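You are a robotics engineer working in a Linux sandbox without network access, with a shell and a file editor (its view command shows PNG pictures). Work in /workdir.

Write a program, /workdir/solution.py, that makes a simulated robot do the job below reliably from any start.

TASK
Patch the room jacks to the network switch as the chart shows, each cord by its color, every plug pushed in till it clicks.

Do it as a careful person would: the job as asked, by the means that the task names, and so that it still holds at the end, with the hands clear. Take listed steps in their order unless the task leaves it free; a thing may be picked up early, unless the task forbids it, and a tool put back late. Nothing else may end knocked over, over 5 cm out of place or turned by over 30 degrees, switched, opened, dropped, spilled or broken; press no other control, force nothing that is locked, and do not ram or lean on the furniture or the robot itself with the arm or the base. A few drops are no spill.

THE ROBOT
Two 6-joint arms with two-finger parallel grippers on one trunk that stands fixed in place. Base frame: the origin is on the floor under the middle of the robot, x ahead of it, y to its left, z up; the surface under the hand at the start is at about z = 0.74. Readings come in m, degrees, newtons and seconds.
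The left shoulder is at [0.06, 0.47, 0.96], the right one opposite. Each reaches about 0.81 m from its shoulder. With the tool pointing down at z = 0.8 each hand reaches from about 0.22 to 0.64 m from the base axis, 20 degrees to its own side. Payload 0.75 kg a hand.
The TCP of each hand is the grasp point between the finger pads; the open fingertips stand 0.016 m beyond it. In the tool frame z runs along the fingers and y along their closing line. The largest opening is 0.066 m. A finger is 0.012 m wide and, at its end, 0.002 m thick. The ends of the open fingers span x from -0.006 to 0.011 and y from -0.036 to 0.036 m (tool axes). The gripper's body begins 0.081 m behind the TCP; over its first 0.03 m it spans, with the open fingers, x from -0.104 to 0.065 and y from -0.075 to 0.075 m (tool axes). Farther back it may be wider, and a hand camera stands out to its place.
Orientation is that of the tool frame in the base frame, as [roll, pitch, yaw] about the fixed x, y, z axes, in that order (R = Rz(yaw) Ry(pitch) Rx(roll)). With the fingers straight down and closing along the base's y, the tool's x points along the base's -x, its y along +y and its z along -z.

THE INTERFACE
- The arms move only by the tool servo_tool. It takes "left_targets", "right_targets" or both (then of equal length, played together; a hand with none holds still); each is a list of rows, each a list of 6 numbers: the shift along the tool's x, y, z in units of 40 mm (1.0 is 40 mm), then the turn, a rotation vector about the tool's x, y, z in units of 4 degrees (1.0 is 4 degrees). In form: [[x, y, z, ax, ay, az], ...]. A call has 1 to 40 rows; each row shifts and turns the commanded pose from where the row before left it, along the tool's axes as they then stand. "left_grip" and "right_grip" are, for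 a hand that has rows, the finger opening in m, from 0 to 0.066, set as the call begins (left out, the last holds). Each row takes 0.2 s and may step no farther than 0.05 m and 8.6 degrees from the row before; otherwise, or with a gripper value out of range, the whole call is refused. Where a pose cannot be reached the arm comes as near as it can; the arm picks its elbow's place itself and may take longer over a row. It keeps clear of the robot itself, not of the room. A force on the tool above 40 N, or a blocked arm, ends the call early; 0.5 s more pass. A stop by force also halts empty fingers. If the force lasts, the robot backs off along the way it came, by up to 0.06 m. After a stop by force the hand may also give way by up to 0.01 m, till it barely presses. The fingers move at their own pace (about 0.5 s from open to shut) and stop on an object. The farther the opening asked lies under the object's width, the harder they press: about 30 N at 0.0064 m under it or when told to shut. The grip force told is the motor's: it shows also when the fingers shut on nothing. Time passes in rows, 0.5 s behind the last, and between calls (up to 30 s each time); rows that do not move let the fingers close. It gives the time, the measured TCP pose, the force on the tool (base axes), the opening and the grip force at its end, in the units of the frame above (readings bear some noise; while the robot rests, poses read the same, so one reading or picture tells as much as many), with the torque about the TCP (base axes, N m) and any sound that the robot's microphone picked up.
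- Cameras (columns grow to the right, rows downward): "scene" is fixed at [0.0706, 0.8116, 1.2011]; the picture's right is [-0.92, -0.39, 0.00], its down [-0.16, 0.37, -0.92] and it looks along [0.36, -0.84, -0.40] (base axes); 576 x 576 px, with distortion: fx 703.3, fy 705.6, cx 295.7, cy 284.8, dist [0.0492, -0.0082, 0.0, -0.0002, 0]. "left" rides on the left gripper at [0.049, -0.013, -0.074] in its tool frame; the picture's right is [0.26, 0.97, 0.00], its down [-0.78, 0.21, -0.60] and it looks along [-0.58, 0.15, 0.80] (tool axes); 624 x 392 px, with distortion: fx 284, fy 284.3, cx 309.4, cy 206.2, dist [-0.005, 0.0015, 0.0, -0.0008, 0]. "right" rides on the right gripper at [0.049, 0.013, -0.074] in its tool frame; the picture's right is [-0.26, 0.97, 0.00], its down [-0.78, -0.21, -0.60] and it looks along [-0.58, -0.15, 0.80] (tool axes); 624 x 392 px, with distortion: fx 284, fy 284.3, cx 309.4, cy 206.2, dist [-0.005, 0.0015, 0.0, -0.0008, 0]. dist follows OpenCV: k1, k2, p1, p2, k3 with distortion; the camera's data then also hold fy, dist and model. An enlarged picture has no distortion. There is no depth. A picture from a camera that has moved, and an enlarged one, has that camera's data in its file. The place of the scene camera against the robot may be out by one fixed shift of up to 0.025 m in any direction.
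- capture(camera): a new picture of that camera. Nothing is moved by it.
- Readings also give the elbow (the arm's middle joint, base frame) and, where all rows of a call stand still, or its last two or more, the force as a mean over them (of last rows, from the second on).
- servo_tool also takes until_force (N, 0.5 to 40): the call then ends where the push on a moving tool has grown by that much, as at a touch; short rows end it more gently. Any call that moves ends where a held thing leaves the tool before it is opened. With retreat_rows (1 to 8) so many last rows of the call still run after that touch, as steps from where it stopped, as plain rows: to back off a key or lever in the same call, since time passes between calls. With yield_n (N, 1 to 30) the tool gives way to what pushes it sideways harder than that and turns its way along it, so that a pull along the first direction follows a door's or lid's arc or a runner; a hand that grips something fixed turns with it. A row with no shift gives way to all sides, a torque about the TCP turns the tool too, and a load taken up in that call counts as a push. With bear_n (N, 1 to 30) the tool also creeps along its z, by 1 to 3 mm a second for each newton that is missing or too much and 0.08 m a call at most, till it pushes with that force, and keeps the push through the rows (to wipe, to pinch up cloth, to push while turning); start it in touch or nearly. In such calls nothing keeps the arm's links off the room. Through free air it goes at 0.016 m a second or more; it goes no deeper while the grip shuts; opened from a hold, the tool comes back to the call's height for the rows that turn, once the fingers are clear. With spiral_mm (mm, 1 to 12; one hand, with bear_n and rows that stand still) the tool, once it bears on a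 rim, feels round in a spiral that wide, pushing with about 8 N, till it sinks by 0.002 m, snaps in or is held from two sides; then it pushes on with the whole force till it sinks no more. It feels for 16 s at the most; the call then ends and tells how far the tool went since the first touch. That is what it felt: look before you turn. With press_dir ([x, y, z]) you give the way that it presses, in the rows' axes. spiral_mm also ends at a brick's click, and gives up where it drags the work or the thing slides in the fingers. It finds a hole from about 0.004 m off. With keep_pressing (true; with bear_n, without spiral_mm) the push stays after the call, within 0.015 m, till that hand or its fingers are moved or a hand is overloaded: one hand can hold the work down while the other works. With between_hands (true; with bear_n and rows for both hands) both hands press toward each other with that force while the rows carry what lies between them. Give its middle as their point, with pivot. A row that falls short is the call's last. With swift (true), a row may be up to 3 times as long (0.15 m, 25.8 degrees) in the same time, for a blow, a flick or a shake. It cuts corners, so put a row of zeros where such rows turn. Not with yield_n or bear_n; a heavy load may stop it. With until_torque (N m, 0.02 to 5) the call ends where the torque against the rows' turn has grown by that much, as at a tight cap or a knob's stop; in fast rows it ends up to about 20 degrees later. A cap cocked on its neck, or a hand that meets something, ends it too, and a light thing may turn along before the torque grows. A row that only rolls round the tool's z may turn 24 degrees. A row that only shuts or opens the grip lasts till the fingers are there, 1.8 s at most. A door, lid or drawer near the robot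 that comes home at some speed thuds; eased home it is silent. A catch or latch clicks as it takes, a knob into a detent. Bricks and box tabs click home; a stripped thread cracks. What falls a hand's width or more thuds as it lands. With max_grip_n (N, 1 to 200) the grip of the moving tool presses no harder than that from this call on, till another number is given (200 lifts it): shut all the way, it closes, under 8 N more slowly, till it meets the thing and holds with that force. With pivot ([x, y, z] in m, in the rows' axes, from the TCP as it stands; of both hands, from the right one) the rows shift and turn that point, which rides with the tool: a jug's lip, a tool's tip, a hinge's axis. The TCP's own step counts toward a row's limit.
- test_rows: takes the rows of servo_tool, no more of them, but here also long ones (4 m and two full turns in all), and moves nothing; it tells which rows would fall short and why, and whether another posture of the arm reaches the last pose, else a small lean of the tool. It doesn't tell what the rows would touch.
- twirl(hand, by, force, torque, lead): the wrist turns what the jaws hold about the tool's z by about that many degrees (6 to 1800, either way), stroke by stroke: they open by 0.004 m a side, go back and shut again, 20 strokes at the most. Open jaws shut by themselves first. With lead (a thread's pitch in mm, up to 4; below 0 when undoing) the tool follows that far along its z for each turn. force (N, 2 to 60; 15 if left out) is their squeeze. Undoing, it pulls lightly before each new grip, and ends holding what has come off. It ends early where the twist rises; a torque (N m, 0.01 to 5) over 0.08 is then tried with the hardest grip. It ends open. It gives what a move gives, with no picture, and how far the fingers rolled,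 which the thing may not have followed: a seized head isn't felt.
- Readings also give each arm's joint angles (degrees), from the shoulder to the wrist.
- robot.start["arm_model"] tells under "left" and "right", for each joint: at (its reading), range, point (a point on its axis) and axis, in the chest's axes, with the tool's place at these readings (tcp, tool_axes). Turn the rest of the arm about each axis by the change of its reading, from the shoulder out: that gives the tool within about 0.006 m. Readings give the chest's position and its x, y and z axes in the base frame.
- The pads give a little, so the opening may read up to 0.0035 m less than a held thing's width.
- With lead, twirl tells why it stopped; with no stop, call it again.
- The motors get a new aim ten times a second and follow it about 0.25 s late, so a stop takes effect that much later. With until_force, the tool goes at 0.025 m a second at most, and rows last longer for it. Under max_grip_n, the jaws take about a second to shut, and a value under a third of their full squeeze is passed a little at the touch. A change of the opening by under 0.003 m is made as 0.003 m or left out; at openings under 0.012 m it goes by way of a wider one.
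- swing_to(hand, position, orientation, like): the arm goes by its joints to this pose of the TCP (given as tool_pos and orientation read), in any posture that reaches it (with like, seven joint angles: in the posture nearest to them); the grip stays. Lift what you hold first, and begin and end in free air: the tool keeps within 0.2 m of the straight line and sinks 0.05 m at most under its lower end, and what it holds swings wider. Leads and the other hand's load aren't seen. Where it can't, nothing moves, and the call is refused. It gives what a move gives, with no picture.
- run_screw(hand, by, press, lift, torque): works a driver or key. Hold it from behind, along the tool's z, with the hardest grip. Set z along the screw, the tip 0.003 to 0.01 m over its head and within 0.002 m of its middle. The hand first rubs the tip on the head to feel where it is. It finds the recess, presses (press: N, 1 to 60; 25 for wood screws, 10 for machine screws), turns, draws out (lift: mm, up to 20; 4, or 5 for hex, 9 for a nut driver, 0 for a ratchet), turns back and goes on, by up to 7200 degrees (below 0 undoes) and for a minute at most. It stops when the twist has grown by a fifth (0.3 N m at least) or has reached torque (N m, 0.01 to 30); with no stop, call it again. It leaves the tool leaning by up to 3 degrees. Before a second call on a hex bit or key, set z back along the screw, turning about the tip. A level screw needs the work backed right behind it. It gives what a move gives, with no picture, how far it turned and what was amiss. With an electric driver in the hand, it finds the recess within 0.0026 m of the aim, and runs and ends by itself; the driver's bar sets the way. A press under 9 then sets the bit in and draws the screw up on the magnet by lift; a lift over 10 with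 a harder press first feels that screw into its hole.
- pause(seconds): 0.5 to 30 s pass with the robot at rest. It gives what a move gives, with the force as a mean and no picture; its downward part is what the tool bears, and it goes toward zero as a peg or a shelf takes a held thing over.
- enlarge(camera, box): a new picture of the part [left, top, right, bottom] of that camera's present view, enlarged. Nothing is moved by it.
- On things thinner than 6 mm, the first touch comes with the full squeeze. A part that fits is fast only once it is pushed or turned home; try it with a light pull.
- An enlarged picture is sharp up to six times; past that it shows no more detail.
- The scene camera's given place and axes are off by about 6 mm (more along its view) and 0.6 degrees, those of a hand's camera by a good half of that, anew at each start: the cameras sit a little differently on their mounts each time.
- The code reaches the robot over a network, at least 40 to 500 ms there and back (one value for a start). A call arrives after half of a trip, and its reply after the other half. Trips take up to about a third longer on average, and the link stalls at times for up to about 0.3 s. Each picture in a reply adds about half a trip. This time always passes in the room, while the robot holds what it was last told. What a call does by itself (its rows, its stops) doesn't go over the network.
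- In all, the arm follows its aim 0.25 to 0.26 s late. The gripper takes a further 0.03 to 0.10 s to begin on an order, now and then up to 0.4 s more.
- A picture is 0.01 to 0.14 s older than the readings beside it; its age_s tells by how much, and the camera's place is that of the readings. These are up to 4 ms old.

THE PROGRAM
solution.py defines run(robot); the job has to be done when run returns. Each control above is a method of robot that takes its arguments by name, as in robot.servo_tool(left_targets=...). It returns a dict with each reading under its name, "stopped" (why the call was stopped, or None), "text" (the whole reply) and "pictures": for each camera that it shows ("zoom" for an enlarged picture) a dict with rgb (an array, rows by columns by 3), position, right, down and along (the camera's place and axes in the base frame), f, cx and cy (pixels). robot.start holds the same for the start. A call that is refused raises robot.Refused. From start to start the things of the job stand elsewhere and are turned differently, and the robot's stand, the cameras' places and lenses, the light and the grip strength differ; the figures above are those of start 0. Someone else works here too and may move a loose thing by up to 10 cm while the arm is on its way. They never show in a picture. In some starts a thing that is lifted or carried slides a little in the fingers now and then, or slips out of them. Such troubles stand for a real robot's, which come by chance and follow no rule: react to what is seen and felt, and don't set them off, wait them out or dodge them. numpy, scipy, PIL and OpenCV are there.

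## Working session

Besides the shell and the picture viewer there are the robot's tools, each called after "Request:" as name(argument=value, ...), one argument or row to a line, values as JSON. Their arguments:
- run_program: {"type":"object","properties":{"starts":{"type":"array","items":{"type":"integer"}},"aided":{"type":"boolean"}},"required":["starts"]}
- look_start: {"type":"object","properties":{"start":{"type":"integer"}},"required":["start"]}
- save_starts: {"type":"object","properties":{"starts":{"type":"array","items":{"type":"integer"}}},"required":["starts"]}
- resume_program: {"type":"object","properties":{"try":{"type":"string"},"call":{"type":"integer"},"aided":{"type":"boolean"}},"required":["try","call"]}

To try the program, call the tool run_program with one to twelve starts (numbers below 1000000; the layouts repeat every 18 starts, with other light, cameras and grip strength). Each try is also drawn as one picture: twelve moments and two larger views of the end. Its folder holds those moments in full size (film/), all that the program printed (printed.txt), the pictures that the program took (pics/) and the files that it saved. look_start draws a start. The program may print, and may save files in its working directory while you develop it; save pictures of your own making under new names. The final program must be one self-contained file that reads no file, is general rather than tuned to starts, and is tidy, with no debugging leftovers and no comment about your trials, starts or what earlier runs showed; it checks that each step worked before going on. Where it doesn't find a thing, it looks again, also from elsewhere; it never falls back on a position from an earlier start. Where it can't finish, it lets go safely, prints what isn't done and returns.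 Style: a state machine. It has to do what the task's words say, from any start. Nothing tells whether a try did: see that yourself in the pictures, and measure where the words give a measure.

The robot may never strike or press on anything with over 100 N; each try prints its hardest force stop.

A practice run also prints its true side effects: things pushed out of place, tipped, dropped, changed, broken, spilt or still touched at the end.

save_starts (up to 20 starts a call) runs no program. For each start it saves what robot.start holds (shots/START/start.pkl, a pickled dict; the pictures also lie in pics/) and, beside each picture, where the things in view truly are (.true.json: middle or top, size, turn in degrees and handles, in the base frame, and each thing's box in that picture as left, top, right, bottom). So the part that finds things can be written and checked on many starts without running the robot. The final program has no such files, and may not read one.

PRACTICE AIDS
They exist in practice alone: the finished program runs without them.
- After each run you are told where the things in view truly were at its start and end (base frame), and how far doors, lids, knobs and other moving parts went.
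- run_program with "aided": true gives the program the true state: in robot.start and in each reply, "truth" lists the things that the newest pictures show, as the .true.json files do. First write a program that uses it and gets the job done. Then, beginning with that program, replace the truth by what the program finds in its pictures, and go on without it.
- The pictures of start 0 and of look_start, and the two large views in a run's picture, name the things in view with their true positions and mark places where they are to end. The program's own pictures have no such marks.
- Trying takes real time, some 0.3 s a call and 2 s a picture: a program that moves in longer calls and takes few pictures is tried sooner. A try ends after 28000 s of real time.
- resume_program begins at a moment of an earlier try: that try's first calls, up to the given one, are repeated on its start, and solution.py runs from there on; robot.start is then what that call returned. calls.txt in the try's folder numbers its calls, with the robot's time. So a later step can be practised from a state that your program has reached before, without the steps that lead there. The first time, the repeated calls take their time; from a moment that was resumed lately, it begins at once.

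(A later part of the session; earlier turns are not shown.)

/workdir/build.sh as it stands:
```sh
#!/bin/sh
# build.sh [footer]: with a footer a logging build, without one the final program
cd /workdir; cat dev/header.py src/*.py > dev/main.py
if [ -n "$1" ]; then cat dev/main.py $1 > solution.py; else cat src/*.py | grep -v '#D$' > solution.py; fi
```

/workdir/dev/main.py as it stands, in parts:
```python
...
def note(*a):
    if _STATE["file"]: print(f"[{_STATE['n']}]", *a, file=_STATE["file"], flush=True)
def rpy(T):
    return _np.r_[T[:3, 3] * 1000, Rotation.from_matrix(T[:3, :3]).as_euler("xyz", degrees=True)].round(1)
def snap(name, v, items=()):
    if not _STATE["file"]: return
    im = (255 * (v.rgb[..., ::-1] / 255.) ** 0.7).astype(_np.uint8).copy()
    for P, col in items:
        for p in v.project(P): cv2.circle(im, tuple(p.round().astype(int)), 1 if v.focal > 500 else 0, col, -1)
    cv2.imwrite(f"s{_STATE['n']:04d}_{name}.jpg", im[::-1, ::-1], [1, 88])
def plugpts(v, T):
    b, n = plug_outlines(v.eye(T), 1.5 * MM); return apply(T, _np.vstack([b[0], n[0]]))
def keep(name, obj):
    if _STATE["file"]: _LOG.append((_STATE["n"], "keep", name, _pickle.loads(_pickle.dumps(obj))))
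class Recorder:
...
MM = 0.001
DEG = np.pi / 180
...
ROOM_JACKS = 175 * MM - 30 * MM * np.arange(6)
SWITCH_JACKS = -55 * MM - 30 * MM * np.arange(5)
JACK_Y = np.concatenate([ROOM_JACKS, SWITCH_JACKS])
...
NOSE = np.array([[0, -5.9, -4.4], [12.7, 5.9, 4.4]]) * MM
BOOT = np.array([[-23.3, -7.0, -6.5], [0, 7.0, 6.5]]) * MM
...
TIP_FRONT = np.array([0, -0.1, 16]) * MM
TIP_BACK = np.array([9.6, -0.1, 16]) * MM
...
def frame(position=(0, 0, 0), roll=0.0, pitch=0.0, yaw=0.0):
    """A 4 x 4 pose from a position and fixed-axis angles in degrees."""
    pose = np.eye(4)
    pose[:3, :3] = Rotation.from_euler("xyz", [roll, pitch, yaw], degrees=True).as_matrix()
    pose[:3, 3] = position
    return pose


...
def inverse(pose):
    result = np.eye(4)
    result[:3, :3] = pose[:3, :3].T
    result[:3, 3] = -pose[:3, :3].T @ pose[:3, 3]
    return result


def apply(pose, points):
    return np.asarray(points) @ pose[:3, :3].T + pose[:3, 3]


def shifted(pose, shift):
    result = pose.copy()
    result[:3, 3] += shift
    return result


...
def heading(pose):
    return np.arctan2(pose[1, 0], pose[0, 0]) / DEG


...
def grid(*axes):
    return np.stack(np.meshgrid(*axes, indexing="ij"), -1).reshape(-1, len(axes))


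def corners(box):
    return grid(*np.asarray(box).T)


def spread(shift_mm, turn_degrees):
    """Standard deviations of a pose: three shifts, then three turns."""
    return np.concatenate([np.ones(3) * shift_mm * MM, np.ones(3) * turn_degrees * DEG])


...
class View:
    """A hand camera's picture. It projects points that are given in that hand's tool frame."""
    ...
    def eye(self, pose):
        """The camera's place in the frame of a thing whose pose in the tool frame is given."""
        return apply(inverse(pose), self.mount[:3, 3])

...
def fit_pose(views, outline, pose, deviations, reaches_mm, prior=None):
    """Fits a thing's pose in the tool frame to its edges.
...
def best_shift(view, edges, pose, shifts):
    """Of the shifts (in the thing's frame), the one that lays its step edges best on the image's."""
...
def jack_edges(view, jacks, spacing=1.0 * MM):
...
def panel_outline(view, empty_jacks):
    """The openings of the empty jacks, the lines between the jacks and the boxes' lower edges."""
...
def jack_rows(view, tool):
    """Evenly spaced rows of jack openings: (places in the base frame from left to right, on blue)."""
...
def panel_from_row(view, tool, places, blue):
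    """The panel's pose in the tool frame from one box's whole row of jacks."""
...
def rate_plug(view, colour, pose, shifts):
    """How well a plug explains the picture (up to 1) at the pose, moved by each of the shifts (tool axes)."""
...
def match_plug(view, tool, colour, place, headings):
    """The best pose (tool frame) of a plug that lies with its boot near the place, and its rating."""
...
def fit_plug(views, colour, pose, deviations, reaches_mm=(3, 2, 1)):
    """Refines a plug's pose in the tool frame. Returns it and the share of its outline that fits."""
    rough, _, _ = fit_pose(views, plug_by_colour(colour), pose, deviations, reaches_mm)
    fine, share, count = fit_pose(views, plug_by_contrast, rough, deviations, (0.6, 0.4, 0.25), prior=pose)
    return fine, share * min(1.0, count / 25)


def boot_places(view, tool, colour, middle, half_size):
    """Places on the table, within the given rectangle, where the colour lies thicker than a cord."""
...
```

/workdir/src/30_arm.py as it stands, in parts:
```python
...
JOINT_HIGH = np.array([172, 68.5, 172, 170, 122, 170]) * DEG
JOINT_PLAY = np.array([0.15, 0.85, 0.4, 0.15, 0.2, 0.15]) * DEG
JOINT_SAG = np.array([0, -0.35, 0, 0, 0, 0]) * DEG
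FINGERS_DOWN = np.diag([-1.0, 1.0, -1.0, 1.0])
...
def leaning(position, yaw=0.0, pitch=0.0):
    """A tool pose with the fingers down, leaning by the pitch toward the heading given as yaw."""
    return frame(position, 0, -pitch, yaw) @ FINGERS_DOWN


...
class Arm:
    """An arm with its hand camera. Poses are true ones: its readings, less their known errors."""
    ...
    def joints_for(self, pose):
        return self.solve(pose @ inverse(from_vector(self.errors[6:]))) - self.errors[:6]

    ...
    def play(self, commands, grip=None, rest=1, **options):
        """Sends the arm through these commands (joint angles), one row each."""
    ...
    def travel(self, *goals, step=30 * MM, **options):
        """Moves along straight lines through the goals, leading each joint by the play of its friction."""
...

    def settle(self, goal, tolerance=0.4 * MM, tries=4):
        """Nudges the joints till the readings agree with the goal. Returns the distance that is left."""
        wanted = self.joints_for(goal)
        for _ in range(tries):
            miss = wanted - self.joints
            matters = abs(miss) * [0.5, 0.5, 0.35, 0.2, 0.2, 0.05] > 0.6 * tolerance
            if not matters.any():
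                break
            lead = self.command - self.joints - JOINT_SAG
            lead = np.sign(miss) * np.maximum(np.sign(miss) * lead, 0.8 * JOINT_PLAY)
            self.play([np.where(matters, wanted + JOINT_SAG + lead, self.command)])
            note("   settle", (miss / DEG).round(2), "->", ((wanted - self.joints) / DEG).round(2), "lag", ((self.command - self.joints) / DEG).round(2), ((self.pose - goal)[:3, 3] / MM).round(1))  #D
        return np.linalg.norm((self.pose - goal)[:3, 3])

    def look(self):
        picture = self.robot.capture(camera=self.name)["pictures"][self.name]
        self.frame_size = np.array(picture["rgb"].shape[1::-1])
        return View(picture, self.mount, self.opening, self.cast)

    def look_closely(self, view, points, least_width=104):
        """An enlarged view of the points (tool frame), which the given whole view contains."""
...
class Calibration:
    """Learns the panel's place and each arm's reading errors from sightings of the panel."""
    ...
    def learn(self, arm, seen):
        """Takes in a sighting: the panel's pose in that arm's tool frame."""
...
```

```bash
cd /workdir && cut -d' ' -f2- runs/008_start0/log.txt | sed 's/  */ /g'
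```

```text
zero cmd [-0.27 0.55 0.79 0.33 -0.7 -0.82] q [-0.03 0.03 0.12 0.29 -0.21 -0.67] F [ 1.96 -1.96 6.39]
zero cmd [-0.27 0.55 0.79 0.33 -0.7 -0.82] q [-0.06 -0.04 0.29 0.39 -0.27 -0.81] F [ 1.43 -2.01 6.1 ]
zero cmd [-0.27 0.55 0.79 0.33 -0.7 -0.82] q [-0.02 -0.05 0.33 0.22 -0.35 -0.57] F [ 1.29 -1.12 5.71]
zero cmd [-0.27 0.55 0.79 0.33 -0.7 -0.82] q [-0.07 0.05 0.27 0.3 -0.26 -0.69] F [ 0.75 -0.71 4.92]
zero cmd [-0.27 0.55 0.79 0.33 -0.7 -0.82] q [-0.07 0.07 0.32 0.36 -0.31 -0.76] F [ 0.66 -0.29 5.16]
j0 cmd [-0.19 0.55 0.79 0.33 -0.7 -0.82] q [-0.07 0.08 0.36 0.41 -0.34 -0.82] F [-2.1 1.7 4.7]
j0 cmd [-0.11 0.55 0.79 0.33 -0.7 -0.82] q [-0.03 0.1 0.31 0.2 -0.32 -0.61] F [ 0.8 -1.1 5.3]
j0 cmd [-0.03 0.55 0.79 0.33 -0.7 -0.82] q [ 0.17 0.1 0.46 0.29 -0.63 -0.56] F [ 1.7 -4.6 4.9]
j0 cmd [ 0.05 0.55 0.79 0.33 -0.7 -0.82] q [ 0.14 0.14 0.47 0.37 -0.56 -0.67] F [ 1.8 -3.5 4.8]
j0 cmd [ 0.13 0.55 0.79 0.33 -0.7 -0.82] q [ 0.13 0.12 0.52 0.41 -0.58 -0.73] F [ 0.9 -3.4 4.3]
j0 cmd [ 0.21 0.55 0.79 0.33 -0.7 -0.82] q [ 0.09 0.16 0.67 1.18 -0.55 -1.47] F [ 2.9 -4.1 4.9]
j0 cmd [ 0.29 0.55 0.79 0.33 -0.7 -0.82] q [ 0.11 0.13 0.78 1.24 -0.66 -1.44] F [ 0.4 -2. 3.2]
j0 cmd [ 0.21 0.55 0.79 0.33 -0.7 -0.82] q [ 0.15 0.14 0.79 1.08 -0.69 -1.28] F [ 0.8 -1.5 3.7]
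j0 cmd [ 0.13 0.55 0.79 0.33 -0.7 -0.82] q [ 0.12 0.18 0.74 0.74 -0.58 -1.1 ] F [-3.7 1.6 1.5]
j0 cmd [ 0.05 0.55 0.79 0.33 -0.7 -0.82] q [ 0.13 0.18 0.76 0.76 -0.61 -1.12] F [-0.2 1.5 1.9]
j0 cmd [-0.03 0.55 0.79 0.33 -0.7 -0.82] q [ 0.15 0.2 0.71 0.55 -0.57 -0.93] F [-2.3 4.2 1.7]
j0 cmd [-0.11 0.55 0.79 0.33 -0.7 -0.82] q [ 0.12 0.22 0.71 0.57 -0.58 -0.97] F [-2.5 4.6 2.5]
j0 cmd [-0.19 0.55 0.79 0.33 -0.7 -0.82] q [-0.06 0.27 0.71 0.62 -0.57 -1.27] F [-0.3 2. 2.4]
j0 cmd [-0.27 0.55 0.79 0.33 -0.7 -0.82] q [-0.1 0.26 0.74 0.83 -0.58 -1.32] F [1. 0.2 3.2]
j0 cmd [-0.35 0.55 0.79 0.33 -0.7 -0.82] q [-0.21 0.24 0.77 0.83 -0.63 -1.25] F [0.5 2.1 2.5]
j0 cmd [-0.43 0.55 0.79 0.33 -0.7 -0.82] q [-0.26 0.26 0.78 1.06 -0.6 -1.4 ] F [-1. 2.2 3.5]
j0 cmd [-0.51 0.55 0.79 0.33 -0.7 -0.82] q [-0.4 0.27 0.8 1.07 -0.65 -1.54] F [-1.4 3.5 3. ]
j0 cmd [-0.59 0.55 0.79 0.33 -0.7 -0.82] q [-0.56 0.35 0.67 1.06 -0.48 -1.56] F [-0.2 2.7 0.8]
j0 cmd [-0.67 0.55 0.79 0.33 -0.7 -0.82] q [-0.57 0.35 0.69 1.08 -0.5 -1.6 ] F [-0.8 4.2 0.6]
j0 cmd [-0.75 0.55 0.79 0.33 -0.7 -0.82] q [-0.6 0.31 0.71 0.35 -0.45 -0.75] F [-3.8 5.1 1. ]
j0 cmd [-0.83 0.55 0.79 0.33 -0.7 -0.82] q [-0.58 0.29 0.73 0.33 -0.56 -0.72] F [-3. 5.1 0.5]
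j0 cmd [-0.75 0.55 0.79 0.33 -0.7 -0.82] q [-0.58 0.3 0.69 0.3 -0.54 -0.69] F [-2.6 4.4 2. ]
j0 cmd [-0.67 0.55 0.79 0.33 -0.7 -0.82] q [-0.62 0.33 0.67 0.33 -0.47 -0.66] F [-0.6 0.7 0.4]
j0 cmd [-0.59 0.55 0.79 0.33 -0.7 -0.82] q [-0.58 0.33 0.63 0.11 -0.45 -0.25] F [-2.5 2.1 1.2]
j0 cmd [-0.51 0.55 0.79 0.33 -0.7 -0.82] q [-0.56 0.35 0.62 0.12 -0.46 -0.26] F [-2.1 1.6 2.2]
j0 cmd [-0.43 0.55 0.79 0.33 -0.7 -0.82] q [-0.52 0.36 0.61 0.65 -0.48 -1.09] F [-1.1 -0.4 2.2]
j0 cmd [-0.35 0.55 0.79 0.33 -0.7 -0.82] q [-0.51 0.36 0.64 0.67 -0.51 -1.11] F [-1. 0.8 1.4]
j0 cmd [-0.27 0.55 0.79 0.33 -0.7 -0.82] q [-0.34 0.37 0.65 0.69 -0.51 -1.16] F [-1.2 -2.2 2.9]
j1 cmd [-0.27 0.8 0.79 0.33 -0.7 -0.82] q [-0.25 0.37 0.66 0.36 -0.48 -0.89] F [-4.9 1.9 3.2]
j1 cmd [-0.27 1.05 0.79 0.33 -0.7 -0.82] q [-0.19 0.41 0.62 0.35 -0.51 -0.84] F [-2.5 1.9 5.1]
j1 cmd [-0.27 1.3 0.79 0.33 -0.7 -0.82] q [-0.21 0.74 0.74 1.22 -0.62 -1.49] F [-2.4 3.3 3.1]
j1 cmd [-0.27 1.55 0.79 0.33 -0.7 -0.82] q [-0.18 1.02 0.73 1. -0.64 -1.28] F [-2. 3.1 3.7]
j1 cmd [-0.27 1.8 0.79 0.33 -0.7 -0.82] q [-0.19 1.18 0.67 0.6 -0.56 -1. ] F [-2.2 4.6 2. ]
j1 cmd [-0.27 2.05 0.79 0.33 -0.7 -0.82] q [-0.2 1.38 0.74 0.74 -0.59 -1.14] F [-1.3 1.2 4.3]
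j1 cmd [-0.27 2.3 0.79 0.33 -0.7 -0.82] q [-0.19 1.63 0.71 0.83 -0.6 -1.19] F [-2. 3.4 2.1]
j1 cmd [-0.27 2.05 0.79 0.33 -0.7 -0.82] q [-0.17 1.62 0.71 0.47 -0.57 -0.87] F [-4. 5.7 2.4]
j1 cmd [-0.27 1.8 0.79 0.33 -0.7 -0.82] q [-0.22 1.66 0.63 0.52 -0.22 -0.93] F [-1.9 4.8 0.9]
j1 cmd [-0.27 1.55 0.79 0.33 -0.7 -0.82] q [-0.21 1.63 0.67 0.68 -0.3 -1.16] F [-1.3 2.1 0.8]
j1 cmd [-0.27 1.3 0.79 0.33 -0.7 -0.82] q [-0.21 1.64 0.69 0.81 -0.63 -1.1 ] F [-1.2 2.5 -2.1]
j1 cmd [-0.27 1.05 0.79 0.33 -0.7 -0.82] q [-0.23 1.66 0.61 0.62 -0.41 -1.02] F [ 3.6 -3.8 -2.4]
j1 cmd [-0.27 0.8 0.79 0.33 -0.7 -0.82] q [-0.21 1.66 0.6 0.41 -0.45 -0.91] F [ 1.8 1. -4.4]
j1 cmd [-0.27 0.55 0.79 0.33 -0.7 -0.82] q [-0.21 1.62 0.59 0.75 -0.3 -1.27] F [ 3.8 -2.7 -4.1]
j1 cmd [-0.27 0.3 0.79 0.33 -0.7 -0.82] q [-0.22 1.61 0.57 0.71 -0.26 -1.23] F [ 1.9 -1.7 -7. ]
j1 cmd [-0.27 0.05 0.79 0.33 -0.7 -0.82] q [-0.19 1.55 0.58 0.66 -0.34 -0.8 ] F [ 5.7 -7.4 -5.8]
j1 cmd [-0.27 -0.2 0.79 0.33 -0.7 -0.82] q [-0.22 1.33 0.59 0.78 -0.3 -0.84] F [ 5.1 -6. -7.1]
j1 cmd [-0.27 -0.45 0.79 0.33 -0.7 -0.82] q [-0.18 1.2 0.61 0.79 -0.4 -0.87] F [ 3.3 -3.5 -8.3]
j1 cmd [-0.27 -0.7 0.79 0.33 -0.7 -0.82] q [-0.23 0.8 0.56 0.81 -0.29 -1.11] F [ 7.2 -8.6 -5. ]
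j1 cmd [-0.27 -0.95 0.79 0.33 -0.7 -0.82] q [-0.25 0.61 0.62 0.99 -0.37 -1.32] F [ 7.8 -7.5 -5.5]
j1 cmd [-0.27 -1.2 0.79 0.33 -0.7 -0.82] q [-0.27 0.42 0.56 0.72 -0.28 -1.02] F [ 5.5 -6.4 -7.2]
j1 cmd [-0.27 -0.95 0.79 0.33 -0.7 -0.82] q [-0.26 0.31 0.61 1.16 -0.38 -1.53] F [ 8.7 -8.9 -5. ]
j1 cmd [-0.27 -0.7 0.79 0.33 -0.7 -0.82] q [-0.24 0.29 0.64 0.97 -0.42 -1.44] F [ 6.5 -8. -4.3]
j1 cmd [-0.27 -0.45 0.79 0.33 -0.7 -0.82] q [-0.25 0.3 0.63 0.81 -0.35 -1.06] F [ 4. -5.4 -2.6]
j1 cmd [-0.27 -0.2 0.79 0.33 -0.7 -0.82] q [-0.23 0.28 0.66 0.8 -0.42 -1.13] F [ 2.4 -2.9 -0.8]
j1 cmd [-0.27 0.05 0.79 0.33 -0.7 -0.82] q [-0.28 0.29 0.66 1.01 -0.38 -1.43] F [-1.6 3.5 0.1]
j1 cmd [-0.27 0.3 0.79 0.33 -0.7 -0.82] q [-0.22 0.25 0.73 1.17 -0.53 -1.52] F [ 0.6 -0.4 2.4]
j1 cmd [-0.27 0.55 0.79 0.33 -0.7 -0.82] q [-0.26 0.27 0.73 0.85 -0.5 -1.47] F [-4.3 4.6 1.2]
j2 cmd [-0.27 0.55 0.94 0.33 -0.7 -0.82] q [-0.23 0.29 0.68 0.64 -0.48 -1.25] F [-1.5 0.7 2.1]
j2 cmd [-0.27 0.55 1.09 0.33 -0.7 -0.82] q [-0.24 0.3 0.71 0.87 -0.47 -1.38] F [ 2.3 -2.5 4.6]
j2 cmd [-0.27 0.55 1.24 0.33 -0.7 -0.82] q [-0.27 0.35 0.73 0.5 -0.16 -1.14] F [-2.4 5. 1.3]
j2 cmd [-0.27 0.55 1.39 0.33 -0.7 -0.82] q [-0.23 0.37 0.7 0.31 -0.16 -0.94] F [-0.2 0.3 3. ]
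j2 cmd [-0.27 0.55 1.54 0.33 -0.7 -0.82] q [-0.29 0.41 0.88 0.76 -0.16 -1.36] F [ 3. -3.4 5.2]
j2 cmd [-0.27 0.55 1.69 0.33 -0.7 -0.82] q [-0.26 0.38 1.16 0.83 -0.3 -1.39] F [ 3.1 -3.8 4.1]
j2 cmd [-0.27 0.55 1.84 0.33 -0.7 -0.82] q [-0.25 0.41 1.4 0.74 -0.57 -1.06] F [ 1.9 -4.7 2.7]
j2 cmd [-0.27 0.55 1.69 0.33 -0.7 -0.82] q [-0.24 0.43 1.42 0.78 -0.61 -1.1 ] F [-1. -0.7 2.7]
j2 cmd [-0.27 0.55 1.54 0.33 -0.7 -0.82] q [-0.22 0.42 1.45 0.6 -0.66 -0.86] F [-0.5 0.4 0.8]
j2 cmd [-0.27 0.55 1.39 0.33 -0.7 -0.82] q [-0.17 0.37 1.49 0.23 -0.69 -0.41] F [-6.8 7.4 -0.2]
j2 cmd [-0.27 0.55 1.24 0.33 -0.7 -0.82] q [-0.18 0.37 1.48 0.4 -0.7 -0.56] F [-6.7 7. 0.9]
j2 cmd [-0.27 0.55 1.09 0.33 -0.7 -0.82] q [-0.2 0.4 1.36 0.31 -0.62 -0.47] F [-7.3 7.9 -0.8]
j2 cmd [-0.27 0.55 0.94 0.33 -0.7 -0.82] q [-0.2 0.43 0.99 0.13 -0.43 -0.28] F [-6.5 6.6 0.5]
j2 cmd [-0.27 0.55 0.79 0.33 -0.7 -0.82] q [-0.2 0.42 0.9 0.16 -0.51 -0.35] F [-4.1 3.4 1.8]
j2 cmd [-0.27 0.55 0.64 0.33 -0.7 -0.82] q [-0.19 0.43 0.84 0.12 -0.49 -0.3 ] F [-3.7 2.8 1.8]
j2 cmd [-0.27 0.55 0.49 0.33 -0.7 -0.82] q [-0.2 0.41 0.87 0.27 -0.61 -0.43] F [-6.9 6.3 -0.3]
j2 cmd [-0.27 0.55 0.34 0.33 -0.7 -0.82] q [-0.16 0.45 0.7 0.29 -0.59 -0.45] F [-6.7 5.7 0.1]
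j2 cmd [-0.27 0.55 0.19 0.33 -0.7 -0.82] q [-0.18 0.44 0.39 0.1 -0.56 -0.37] F [-6.6 7.9 -0.3]
j2 cmd [-0.27 0.55 0.04 0.33 -0.7 -0.82] q [-0.15 0.44 0.33 1.11 -0.53 -1.33] F [-3.6 3.7 1.5]
j2 cmd [-0.27 0.55 -0.11 0.33 -0.7 -0.82] q [-0.16 0.42 0.35 1.26 -0.65 -1.47] F [-4.5 7.2 -0.5]
j2 cmd [-0.27 0.55 -0.26 0.33 -0.7 -0.82] q [-0.17 0.48 -0. 0.94 -0.52 -1.28] F [-6.6 9.1 -2.5]
j2 cmd [-0.27 0.55 -0.11 0.33 -0.7 -0.82] q [-0.18 0.51 -0.1 0.88 -0.46 -1.21] F [-4.1 6.1 0.7]
j2 cmd [-0.27 0.55 0.04 0.33 -0.7 -0.82] q [-0.21 0.56 -0.14 1.07 -0.47 -1.39] F [ 2. -1.2 1.6]
j2 cmd [-0.27 0.55 0.19 0.33 -0.7 -0.82] q [-0.2 0.5 -0.05 0.56 -0.5 -1.06] F [-1.4 2.6 -0.6]
j2 cmd [-0.27 0.55 0.34 0.33 -0.7 -0.82] q [-0.2 0.51 -0.04 0.57 -0.52 -1.08] F [-0.6 1.8 2.3]
j2 cmd [-0.27 0.55 0.49 0.33 -0.7 -0.82] q [-0.21 0.49 0.23 0.86 -0.55 -1.33] F [ 3.8 -5.5 2.6]
j2 cmd [-0.27 0.55 0.64 0.33 -0.7 -0.82] q [-0.19 0.53 0.33 1.02 -0.62 -1.59] F [ 3.3 -5.1 4.3]
j2 cmd [-0.27 0.55 0.79 0.33 -0.7 -0.82] q [-0.2 0.55 0.4 0.75 -0.64 -1.06] F [ 3.5 -5.5 2.9]
j3 cmd [-0.27 0.55 0.79 0.48 -0.7 -0.82] q [-0.28 0.57 0.41 1. -0.54 -1.35] F [0.5 1.7 1.9]
j3 cmd [-0.27 0.55 0.79 0.63 -0.7 -0.82] q [-0.29 0.57 0.44 1.03 -0.56 -1.39] F [-0.3 2.4 0.7]
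j3 cmd [-0.27 0.55 0.79 0.78 -0.7 -0.82] q [-0.31 0.61 0.41 1.06 -0.45 -1.27] F [ 0.8 -1.4 0.9]
j3 cmd [-0.27 0.55 0.79 0.93 -0.7 -0.82] q [-0.31 0.6 0.44 1.09 -0.47 -1.31] F [ 0.9 -0.6 1.8]
j3 cmd [-0.27 0.55 0.79 1.08 -0.7 -0.82] q [-0.32 0.59 0.48 1.13 -0.5 -1.17] F [-0.7 -1.8 1.6]
j3 cmd [-0.27 0.55 0.79 1.23 -0.7 -0.82] q [-0.27 0.59 0.44 0.91 -0.47 -0.93] F [ 1. -1.3 1.2]
j3 cmd [-0.27 0.55 0.79 1.38 -0.7 -0.82] q [-0.26 0.6 0.43 0.91 -0.48 -0.58] F [-3.1 2.8 0.8]
j3 cmd [-0.27 0.55 0.79 1.23 -0.7 -0.82] q [-0.24 0.58 0.46 0.92 -0.54 -0.32] F [-2.5 3.4 0.1]
j3 cmd [-0.27 0.55 0.79 1.08 -0.7 -0.82] q [-0.25 0.6 0.42 0.91 -0.48 -0.4 ] F [-3. 1.9 -0.1]
j3 cmd [-0.27 0.55 0.79 0.93 -0.7 -0.82] q [-0.24 0.61 0.4 0.9 -0.48 -0.38] F [-2.5 2. 1.1]
j3 cmd [-0.27 0.55 0.79 0.78 -0.7 -0.82] q [-0.23 0.54 0.5 1.45 -0.5 -1.45] F [ 0.7 -1.4 0.5]
j3 cmd [-0.27 0.55 0.79 0.63 -0.7 -0.82] q [-0.25 0.58 0.44 1.29 -0.36 -1.32] F [ 2.1 -1.1 2.1]
j3 cmd [-0.27 0.55 0.79 0.48 -0.7 -0.82] q [-0.24 0.59 0.46 0.61 -0.32 -0.75] F [-0.5 0.8 0.5]
j3 cmd [-0.27 0.55 0.79 0.33 -0.7 -0.82] q [-0.24 0.59 0.46 0.61 -0.32 -0.75] F [-2. 3.4 0.6]
j3 cmd [-0.27 0.55 0.79 0.18 -0.7 -0.82] q [-0.28 0.64 0.51 0.37 -0.34 -0.8 ] F [-2.1 -0.5 1.4]
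j3 cmd [-0.27 0.55 0.79 0.03 -0.7 -0.82] q [-0.25 0.6 0.57 0.36 -0.48 -0.77] F [-1.8 -0.3 0.6]
j3 cmd [-0.27 0.55 0.79 -0.12 -0.7 -0.82] q [-0.23 0.64 0.49 0.15 -0.39 -0.66] F [ 0. -0.9 1.1]
j3 cmd [-0.27 0.55 0.79 -0.27 -0.7 -0.82] q [-0.25 0.65 0.49 -0.03 -0.37 -0.88] F [ 1.3 -0.1 0.9]
j3 cmd [-0.27 0.55 0.79 -0.42 -0.7 -0.82] q [-0.25 0.65 0.5 0.18 -0.35 -1.13] F [ 4. -4.8 1.5]
j3 cmd [-0.27 0.55 0.79 -0.57 -0.7 -0.82] q [-0.22 0.62 0.54 -0.2 -0.43 -0.98] F [ 2.2 -3.9 1.7]
j3 cmd [-0.27 0.55 0.79 -0.72 -0.7 -0.82] q [-0.21 0.6 0.59 -0.17 -0.47 -1.01] F [ 1.1 -3.9 0.2]
j3 cmd [-0.27 0.55 0.79 -0.57 -0.7 -0.82] q [-0.25 0.65 0.57 -0.11 -0.37 -1.1 ] F [ 1.2 -2.6 1.4]
j3 cmd [-0.27 0.55 0.79 -0.42 -0.7 -0.82] q [-0.25 0.64 0.61 -0.08 -0.39 -1.13] F [ 1.3 -2. 0.8]
j3 cmd [-0.27 0.55 0.79 -0.27 -0.7 -0.82] q [-0.18 0.63 0.61 -0.29 -0.44 -0.82] F [-0.7 -1. 1. ]
j3 cmd [-0.27 0.55 0.79 -0.12 -0.7 -0.82] q [-0.14 0.63 0.58 -0.32 -0.44 -0.74] F [-1.1 -1.5 0.4]
j3 cmd [-0.27 0.55 0.79 0.03 -0.7 -0.82] q [-0.13 0.63 0.59 -0.33 -0.5 -0.64] F [-1.2 -0.8 2.1]
j3 cmd [-0.27 0.55 0.79 0.18 -0.7 -0.82] q [-0.15 0.64 0.65 0.85 -0.5 -1.23] F [ 1.5 -1. 0.9]
j3 cmd [-0.27 0.55 0.79 0.33 -0.7 -0.82] q [-0.16 0.65 0.67 0.87 -0.51 -1.27] F [ 1.3 -1. 1. ]
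j4 cmd [-0.27 0.55 0.79 0.33 -0.6 -0.82] q [-0.14 0.64 0.71 0.89 -0.59 -1.19] F [ 2.9 -2.8 1.5]
j4 cmd [-0.27 0.55 0.79 0.33 -0.5 -0.82] q [-0.15 0.63 0.74 0.92 -0.61 -1.23] F [ 1.6 -2.8 1. ]
j4 cmd [-0.27 0.55 0.79 0.33 -0.4 -0.82] q [-0.19 0.61 0.74 0.81 -0.26 -1.16] F [-1.2 2.8 1.1]
j4 cmd [-0.27 0.55 0.79 0.33 -0.3 -0.82] q [-0.2 0.61 0.72 0.79 -0.24 -1.14] F [-0.7 2.4 0.1]
j4 cmd [-0.27 0.55 0.79 0.33 -0.2 -0.82] q [-0.2 0.61 0.72 0.79 -0.24 -1.14] F [-1.4 2.2 0.5]
j4 cmd [-0.27 0.55 0.79 0.33 -0.1 -0.82] q [-0.23 0.65 0.66 0.8 -0.1 -1.17] F [ 0.3 1.5 -0.1]
j4 cmd [-0.27 0.55 0.79 0.33 0. -0.82] q [-0.23 0.66 0.67 0.9 0.17 -1.26] F [-3.2 5.7 -0.2]
j4 cmd [-0.27 0.55 0.79 0.33 -0.1 -0.82] q [-0.23 0.66 0.64 0.87 0.19 -1.23] F [-3.1 4.9 0.1]
j4 cmd [-0.27 0.55 0.79 0.33 -0.2 -0.82] q [-0.22 0.67 0.6 0.84 0.22 -1.19] F [-2.3 4.4 0.7]
j4 cmd [-0.27 0.55 0.79 0.33 -0.3 -0.82] q [-0.23 0.67 0.58 0.82 0.24 -1.17] F [-1.8 3.8 0.1]
j4 cmd [-0.27 0.55 0.79 0.33 -0.4 -0.82] q [-0.21 0.69 0.55 0.53 -0.14 -0.73] F [ 0.6 -2.4 2.8]
j4 cmd [-0.27 0.55 0.79 0.33 -0.5 -0.82] q [-0.21 0.7 0.55 0.72 -0.17 -0.89] F [ 1.9 -1.5 1.4]
j4 cmd [-0.27 0.55 0.79 0.33 -0.6 -0.82] q [-0.21 0.71 0.55 0.73 -0.18 -0.91] F [-1.7 2.4 0.6]
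j4 cmd [-0.27 0.55 0.79 0.33 -0.7 -0.82] q [-0.22 0.72 0.54 0.73 -0.17 -0.92] F [-1.8 2.7 1.4]
j4 cmd [-0.27 0.55 0.79 0.33 -0.8 -0.82] q [-0.22 0.7 0.54 0.7 -0.21 -0.96] F [-0.7 2.1 0.6]
j4 cmd [-0.27 0.55 0.79 0.33 -0.9 -0.82] q [-0.23 0.72 0.53 0.71 -0.22 -0.99] F [0.1 2.5 1.4]
j4 cmd [-0.27 0.55 0.79 0.33 -1. -0.82] q [-0.24 0.72 0.55 0.25 -0.58 -0.62] F [ 0.9 -2.5 0.2]
j4 cmd [-0.27 0.55 0.79 0.33 -1.1 -0.82] q [-0.24 0.72 0.55 0.25 -0.58 -0.62] F [ 0.9 -2.1 -0.6]
j4 cmd [-0.27 0.55 0.79 0.33 -1.2 -0.82] q [-0.24 0.72 0.55 0.25 -0.58 -0.62] F [ 0.4 -2.3 1.6]
j4 cmd [-0.27 0.55 0.79 0.33 -1.3 -0.82] q [-0.2 0.68 0.61 0.24 -0.71 -0.59] F [ 0.6 -0.8 0.1]
j4 cmd [-0.27 0.55 0.79 0.33 -1.4 -0.82] q [-0.21 0.69 0.59 0.24 -0.7 -0.59] F [-1.6 -0.4 0.1]
j4 cmd [-0.27 0.55 0.79 0.33 -1.3 -0.82] q [-0.2 0.7 0.57 0.23 -0.7 -0.57] F [-1.9 -1.3 0.4]
j4 cmd [-0.27 0.55 0.79 0.33 -1.2 -0.82] q [-0.19 0.71 0.56 0.22 -0.71 -0.55] F [-0.9 -0.4 0.2]
j4 cmd [-0.27 0.55 0.79 0.33 -1.1 -0.82] q [-0.13 0.67 0.62 0.21 -0.85 -0.5 ] F [ 1.4 -4.7 -0.2]
j4 cmd [-0.27 0.55 0.79 0.33 -1. -0.82] q [-0.13 0.69 0.62 0.22 -0.86 -0.52] F [-0.5 0.3 0.2]
j4 cmd [-0.27 0.55 0.79 0.33 -0.9 -0.82] q [-0.15 0.71 0.58 0.24 -0.74 -0.55] F [ 0. 0.3 -0.2]
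j4 cmd [-0.27 0.55 0.79 0.33 -0.8 -0.82] q [-0.15 0.71 0.58 0.24 -0.74 -0.55] F [ 0.6 -0.8 0.2]
j4 cmd [-0.27 0.55 0.79 0.33 -0.7 -0.82] q [-0.13 0.71 0.58 0.24 -0.75 -0.53] F [ 1.6 -3.4 0.1]
```

```bash
cd /workdir && python3 - <<'E'
s=open('src/30_arm.py').read()
a=s.index('    def settle('); b=s.index('    def look(self)')
s=s[:a]+'''    def settle(self, goal, tolerance=1.0 * MM, tries=4, weights=(1, 1, 1)):
        """Nudges the joints till the TCP is read at the goal. Returns the distance that is left."""
        wanted = self.joints_for(goal)
        for attempt in range(tries + 1):
            left = np.linalg.norm((self.pose - goal)[:3, 3] * weights)
            note("   settle", ((self.pose - goal)[:3, 3] / MM).round(1), "miss", ((wanted - self.joints) / DEG).round(2), "lag", ((self.command - self.joints) / DEG).round(2))  #D
            if left < tolerance or attempt == tries:
                return left
            miss = wanted - self.joints
            lead = self.command - self.joints - JOINT_SAG
            lead = np.sign(miss) * np.maximum(np.sign(miss) * lead, 0.7 * JOINT_PLAY)
            nudged = np.where(abs(miss) > 0.05 * DEG, wanted + JOINT_SAG + lead, self.command)
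            nudged[3:] = self.command[3:] + 0.6 * miss[3:]
            self.play([nudged])

'''+s[b:]
s=s.replace('JOINT_PLAY = np.array([0.15, 0.85, 0.4, 0.15, 0.2, 0.15])','JOINT_PLAY = np.array([0.15, 0.95, 0.45, 0.1, 0.15, 0.1])')
s=s.replace('JOINT_SAG = np.array([0, -0.35, 0, 0, 0, 0])','JOINT_SAG = np.array([0, -0.4, 0.15, 0, -0.1, 0])')
s=s.replace('''        picture = self.robot.capture(camera=self.name)["pictures"][self.name]
        self.frame_size = np.array(picture["rgb"].shape[1::-1])
        return View(picture, self.mount, self.opening, self.cast)
''','''        return View(self.robot.capture(camera=self.name)["pictures"][self.name], self.mount, self.opening, self.cast)
''')
open('src/30_arm.py','w').write(s)
E
cat > dev/e3.py <<'E'

def find_panel(arms):
    arm = arms[0]
    for y in (0.15, 0.3, 0.0):
        arm.travel(leaning((0.32, y, 0.90), 0, 40), rest=2)
        view = arm.look(); tool = arm.pose
        rows = jack_rows(view, tool); note('rows', [(len(r), b) for r, b in rows]); snap('find', view)
        for places, blue in rows:
            if len(places) == len(SWITCH_JACKS if blue else ROOM_JACKS):
                seen = panel_from_row(view, tool, places, blue)
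                seen, share, n = fit_pose([view], lambda v, p: panel_outline(v, range(11)), seen, spread(15, 4), (2, 1.2, .6, .3))
                note('panel', rpy(tool @ seen), share, n)
                if share > 0.6: return arm, seen
def see_panel(arm, cal, wide=14, zoom=None, empty=range(11)):
    view = arm.look(); P = inverse(arm.pose) @ cal.panel; views = [view]
    if zoom is not None: views.append(arm.look_closely(view, apply(P, zoom)))
    P = best_shift(view, jack_edges(view, empty, 2 * MM), P, grid([-8, 0, 8], np.arange(-wide, wide + .1, .75), np.arange(-wide, wide + .1, .75)) * MM)
    P, share, n = fit_pose(views, lambda v, p: panel_outline(v, empty), P, spread(15, 4), (2, 1.2, .6, .3))
    note('see', arm.name, rpy(arm.pose @ P), round(share, 2), n)
    snap('panel', views[-1], [(apply(P, np.vstack([e.points for e in panel_outline(view, empty)])), (0, 0, 255))])
    return P, share, views
def plugs_in(arm, cal, colour):
    view, tool = arm.look(), arm.pose; found = []
    for place in boot_places(view, tool, colour, (0.36, tool[1, 3]), (0.2, 0.35)):
        if apply(inverse(cal.panel), place)[0] > -5 * MM: continue
        pose, rating = match_plug(view, tool, colour, place, range(0, 360, 10))
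        if rating < 0.45: continue
        close = arm.look_closely(view, apply(pose, corners([[-.045, -.02, -.01], [.025, .02, .01]])))
        pose, share = fit_plug([close], colour, pose, spread((5, 5, 5), (4, 4, 12)))
        rating = rate_plug(close, colour, pose, np.zeros((1, 3)))[0]
        note('plug', colour, rpy(tool @ pose), round(share, 2), round(rating, 2)); snap('plug', close, [(plugpts(close, pose), (0, 255, 255))])
        if rating > 0.65: found.append(level(tool @ pose))
    snap('scan', view)
    return found
def level(pose): return frame(pose[:3, 3], yaw=heading(pose))
def grasp_pose(pitch, back=4.5 * MM, above=1.0 * MM):
    tool = leaning((0, 0, 0), 0, pitch)
    return shifted(tool, [-back - apply(tool, TIP_FRONT)[0], 0, BOOT[0, 2] + above - min(apply(tool, [TIP_FRONT, TIP_BACK])[:, 2])])
def see_plug(arm, colour, plug, wide):
    view, tool = arm.look(), arm.pose; pose = inverse(tool) @ plug
    close = arm.look_closely(view, apply(pose, corners([[-.04, -.012 - wide, -.01], [.02 + wide, .012 + wide, .01]])))
    steps = np.linspace(-wide, wide, 9); shifts = grid(steps, steps, steps)
    rating = rate_plug(view, colour, pose, shifts) - np.linalg.norm(shifts, axis=1)
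    pose = shifted(pose, shifts[rating.argmax()])
    pose, share = fit_plug([close], colour, pose, spread((5, 5, 5), (2, 2, 10)))
    rating = rate_plug(close, colour, pose, np.zeros((1, 3)))[0]
    note('see plug', rpy(tool @ pose), round(share, 2), round(rating, 2)); snap('plug', close, [(plugpts(close, pose), (0, 255, 255))])
    return tool @ pose
def see_held(arm, colour, held, dev):
    view = arm.look()
    close = arm.look_closely(view, apply(held, corners([[-.036, -.012, -.01], [.018, .012, .01]])))
    pose, share = fit_plug([close], colour, held, dev, (2, 1))
    note('held', rpy(inverse(grasp_pose(30)) @ np.eye(4)) * 0 + rpy(grasp_pose(30) @ pose), round(share, 2), round(rate_plug(close, colour, pose, np.zeros((1, 3)))[0], 2)); snap('held', close, [(plugpts(close, pose), (0, 255, 255))]); snap('heldw', view)
    return pose
def pick(arm, colour, plug, pitch):
    G = grasp_pose(pitch)
    arm.travel(shifted(plug @ G, (0, 0, 0.09)), shifted(plug @ G, (0, 0, 0.04)), grip=0.05)
    plug = level(see_plug(arm, colour, plug, 14 * MM))
    goal = shifted(plug @ G, (0, 0, 0.018)); arm.travel(goal, grip=0.03); arm.settle(goal, 2 * MM)
    plug = level(see_plug(arm, colour, plug, 4 * MM))
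    goal = plug @ G; arm.travel(goal, step=6 * MM); arm.settle(goal, 1.2 * MM)
    seen = see_plug(arm, colour, plug, 3 * MM); note('before closing', rpy(inverse(level(seen) @ G) @ arm.pose), arm.force)
    arm.play([], grip=0, rest=4); note('closed', arm.opening, arm.reply[arm.name + '_grasp_force'], arm.force)
    held = inverse(arm.pose) @ level(seen); held[1, 3] = 0
    held = see_held(arm, colour, held, spread((2, 1, 2), (3, 3, 3)))
    arm.travel(shifted(arm.pose, (0, 0, 0.045)), step=15 * MM)
    return see_held(arm, colour, held, spread((2, 1, 2), (3, 3, 3)))
def truth(robot, colour):
    return [(t['centre'], t['yaw'], t['tilt']) for t in (robot.truth or []) if t['name'] == colour + ' plug']
def run(robot):
    robot = Recorder(robot)
    try:
        arms = L, R = [Arm(robot, n) for n in ('left', 'right')]
        R.travel(leaning((0.28, -0.38, 1.0)))
        arm, seen = find_panel(arms)
        cal = Calibration(arms, arm.pose @ seen); cal.learn(arm, seen)
        for p, yaw, pitch in (((-0.07, 0.1, 0.06), 0, 30), ((-0.1, 0.15, 0.08), -30, 20), ((-0.14, 0.1, 0.16), 0, 0)):
            L.travel(cal.panel @ leaning(p, yaw, pitch), rest=2); P, sh, _ = see_panel(L, cal); cal.learn(L, P)
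        plugs = plugs_in(L, cal, 'red'); plug = max(plugs, key=lambda p: p[0, 3]); note(truth(robot, 'red'))
        held = pick(L, 'red', plug, 30); note(truth(robot, 'red'))
        jack = 1
        def at(gap): return cal.panel @ frame((-gap - NOSE[1, 0], JACK_Y[jack], 0)) @ inverse(held)
        L.travel(at(0.035), step=15 * MM); note(truth(robot, 'red'))
        box = np.array([[0, JACK_Y[jack] - .03, -.03], [0, JACK_Y[jack] + .03, .02]])
        P, sh, _ = see_panel(L, cal, 10, box); cal.learn(L, P)
        held = see_held(L, 'red', held, spread((2, 1, 2), (3, 3, 3)))
        for gap in (0.015, 0.004):
            goal = L.pose @ P @ frame((-gap - NOSE[1, 0], JACK_Y[jack], 0)) @ inverse(held)
            L.travel(goal, step=8 * MM); L.settle(goal, 0.7 * MM, weights=(.3, 1, 1))
            P, sh, _ = see_panel(L, cal, 4, box); cal.learn(L, P)
            note('tip', rpy(frame((0, -JACK_Y[jack], 0)) @ inverse(P) @ held @ frame((NOSE[1, 0], 0, 0))))
        keep('state', dict(held=held, P=P, cal=cal.state, cmd=L.command, mount=L.mount))
        face = L.pose @ P @ frame((0, JACK_Y[jack], 0))
        for k in range(1, 14):
            goal = face @ frame((-0.004 + 0.002 * k - NOSE[1, 0], 0, 0)) @ inverse(held)
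            if k == 1: L.travel(goal)
            else: L.play([L.command + L.joints_for(goal) - L.joints_for(last)])
            last = goal
            note('push', k, rpy(inverse(face) @ L.pose @ held @ frame((NOSE[1, 0], 0, 0))), L.force, truth(robot, 'red'))
            if k % 3 == 0: see_held(L, 'red', held, spread((2, 1, 2), (3, 3, 3)))
        robot.capture(camera='scene')
    finally: robot.close()
E
./build.sh dev/e3.py
```

```text
(no output)
```

Request:
run_program(
  starts=[0],
  aided=true,
)

```text
start 0: the program ran to its end; ended at 64 s after 71 calls; force stops 0; side effects: patch red b is still touched; picture: runs/009_start0/film.png
truly, at the start (base frame, m): blue patch cord middle [0.338, -0.068, 0.743]; blue plug middle [0.263, 0.029, 0.746], turned 21.0 degrees; blue plug middle [0.306, 0.053, 0.746], turned 24.0 degrees; red patch cord middle [0.307, 0.31, 0.744]; red plug middle [0.361, 0.202, 0.746], turned -141.0 degrees; red plug middle [0.399, 0.222, 0.746], turned -143.0 degrees; green patch cord middle [0.352, -0.078, 0.746]; green plug middle [0.389, 0.04, 0.747], turned -29.0 degrees; green plug middle [0.431, 0.019, 0.747], turned -29.0 degrees; yellow patch cord middle [0.256, 0.265, 0.743]; yellow plug middle [0.247, 0.138, 0.746], turned -176.0 degrees; yellow plug middle [0.293, 0.148, 0.746], turned -170.0 degrees; beige star tile middle [0.37, -0.285, 0.745], turned -89.0 degrees; black and red corner tile middle [0.46, -0.285, 0.745], turned -88.0 degrees; black border strip middle [0.285, -0.315, 0.747], turned -90.0 degrees; plain red tile middle [0.55, -0.285, 0.745], turned -2.0 degrees
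truly, at the end (base frame, m): blue patch cord middle [0.338, -0.068, 0.743]; blue plug middle [0.263, 0.029, 0.746], turned 21.0 degrees; blue plug middle [0.306, 0.053, 0.746], turned 24.0 degrees; red patch cord middle [0.317, 0.287, 0.745]; red plug middle [0.37, 0.182, 0.746], turned -128.0 degrees; red plug middle [0.449, 0.27, 0.776], turned -90.0 degrees; green patch cord middle [0.352, -0.078, 0.746]; green plug middle [0.389, 0.04, 0.747], turned -29.0 degrees; green plug middle [0.431, 0.019, 0.747], turned -29.0 degrees; yellow patch cord middle [0.256, 0.265, 0.743]; yellow plug middle [0.247, 0.138, 0.746], turned -176.0 degrees; yellow plug middle [0.293, 0.148, 0.746], turned -170.0 degrees; green tile spacer middle [0.295, -0.428, 0.753], turned -90.0 degrees; black border strip middle [0.285, -0.315, 0.747], turned -90.0 degrees; green tile spacer middle [0.295, -0.481, 0.753], turned -90.0 degrees; plain red tile middle [0.37, -0.37, 0.745], turned -3.0 degrees
```

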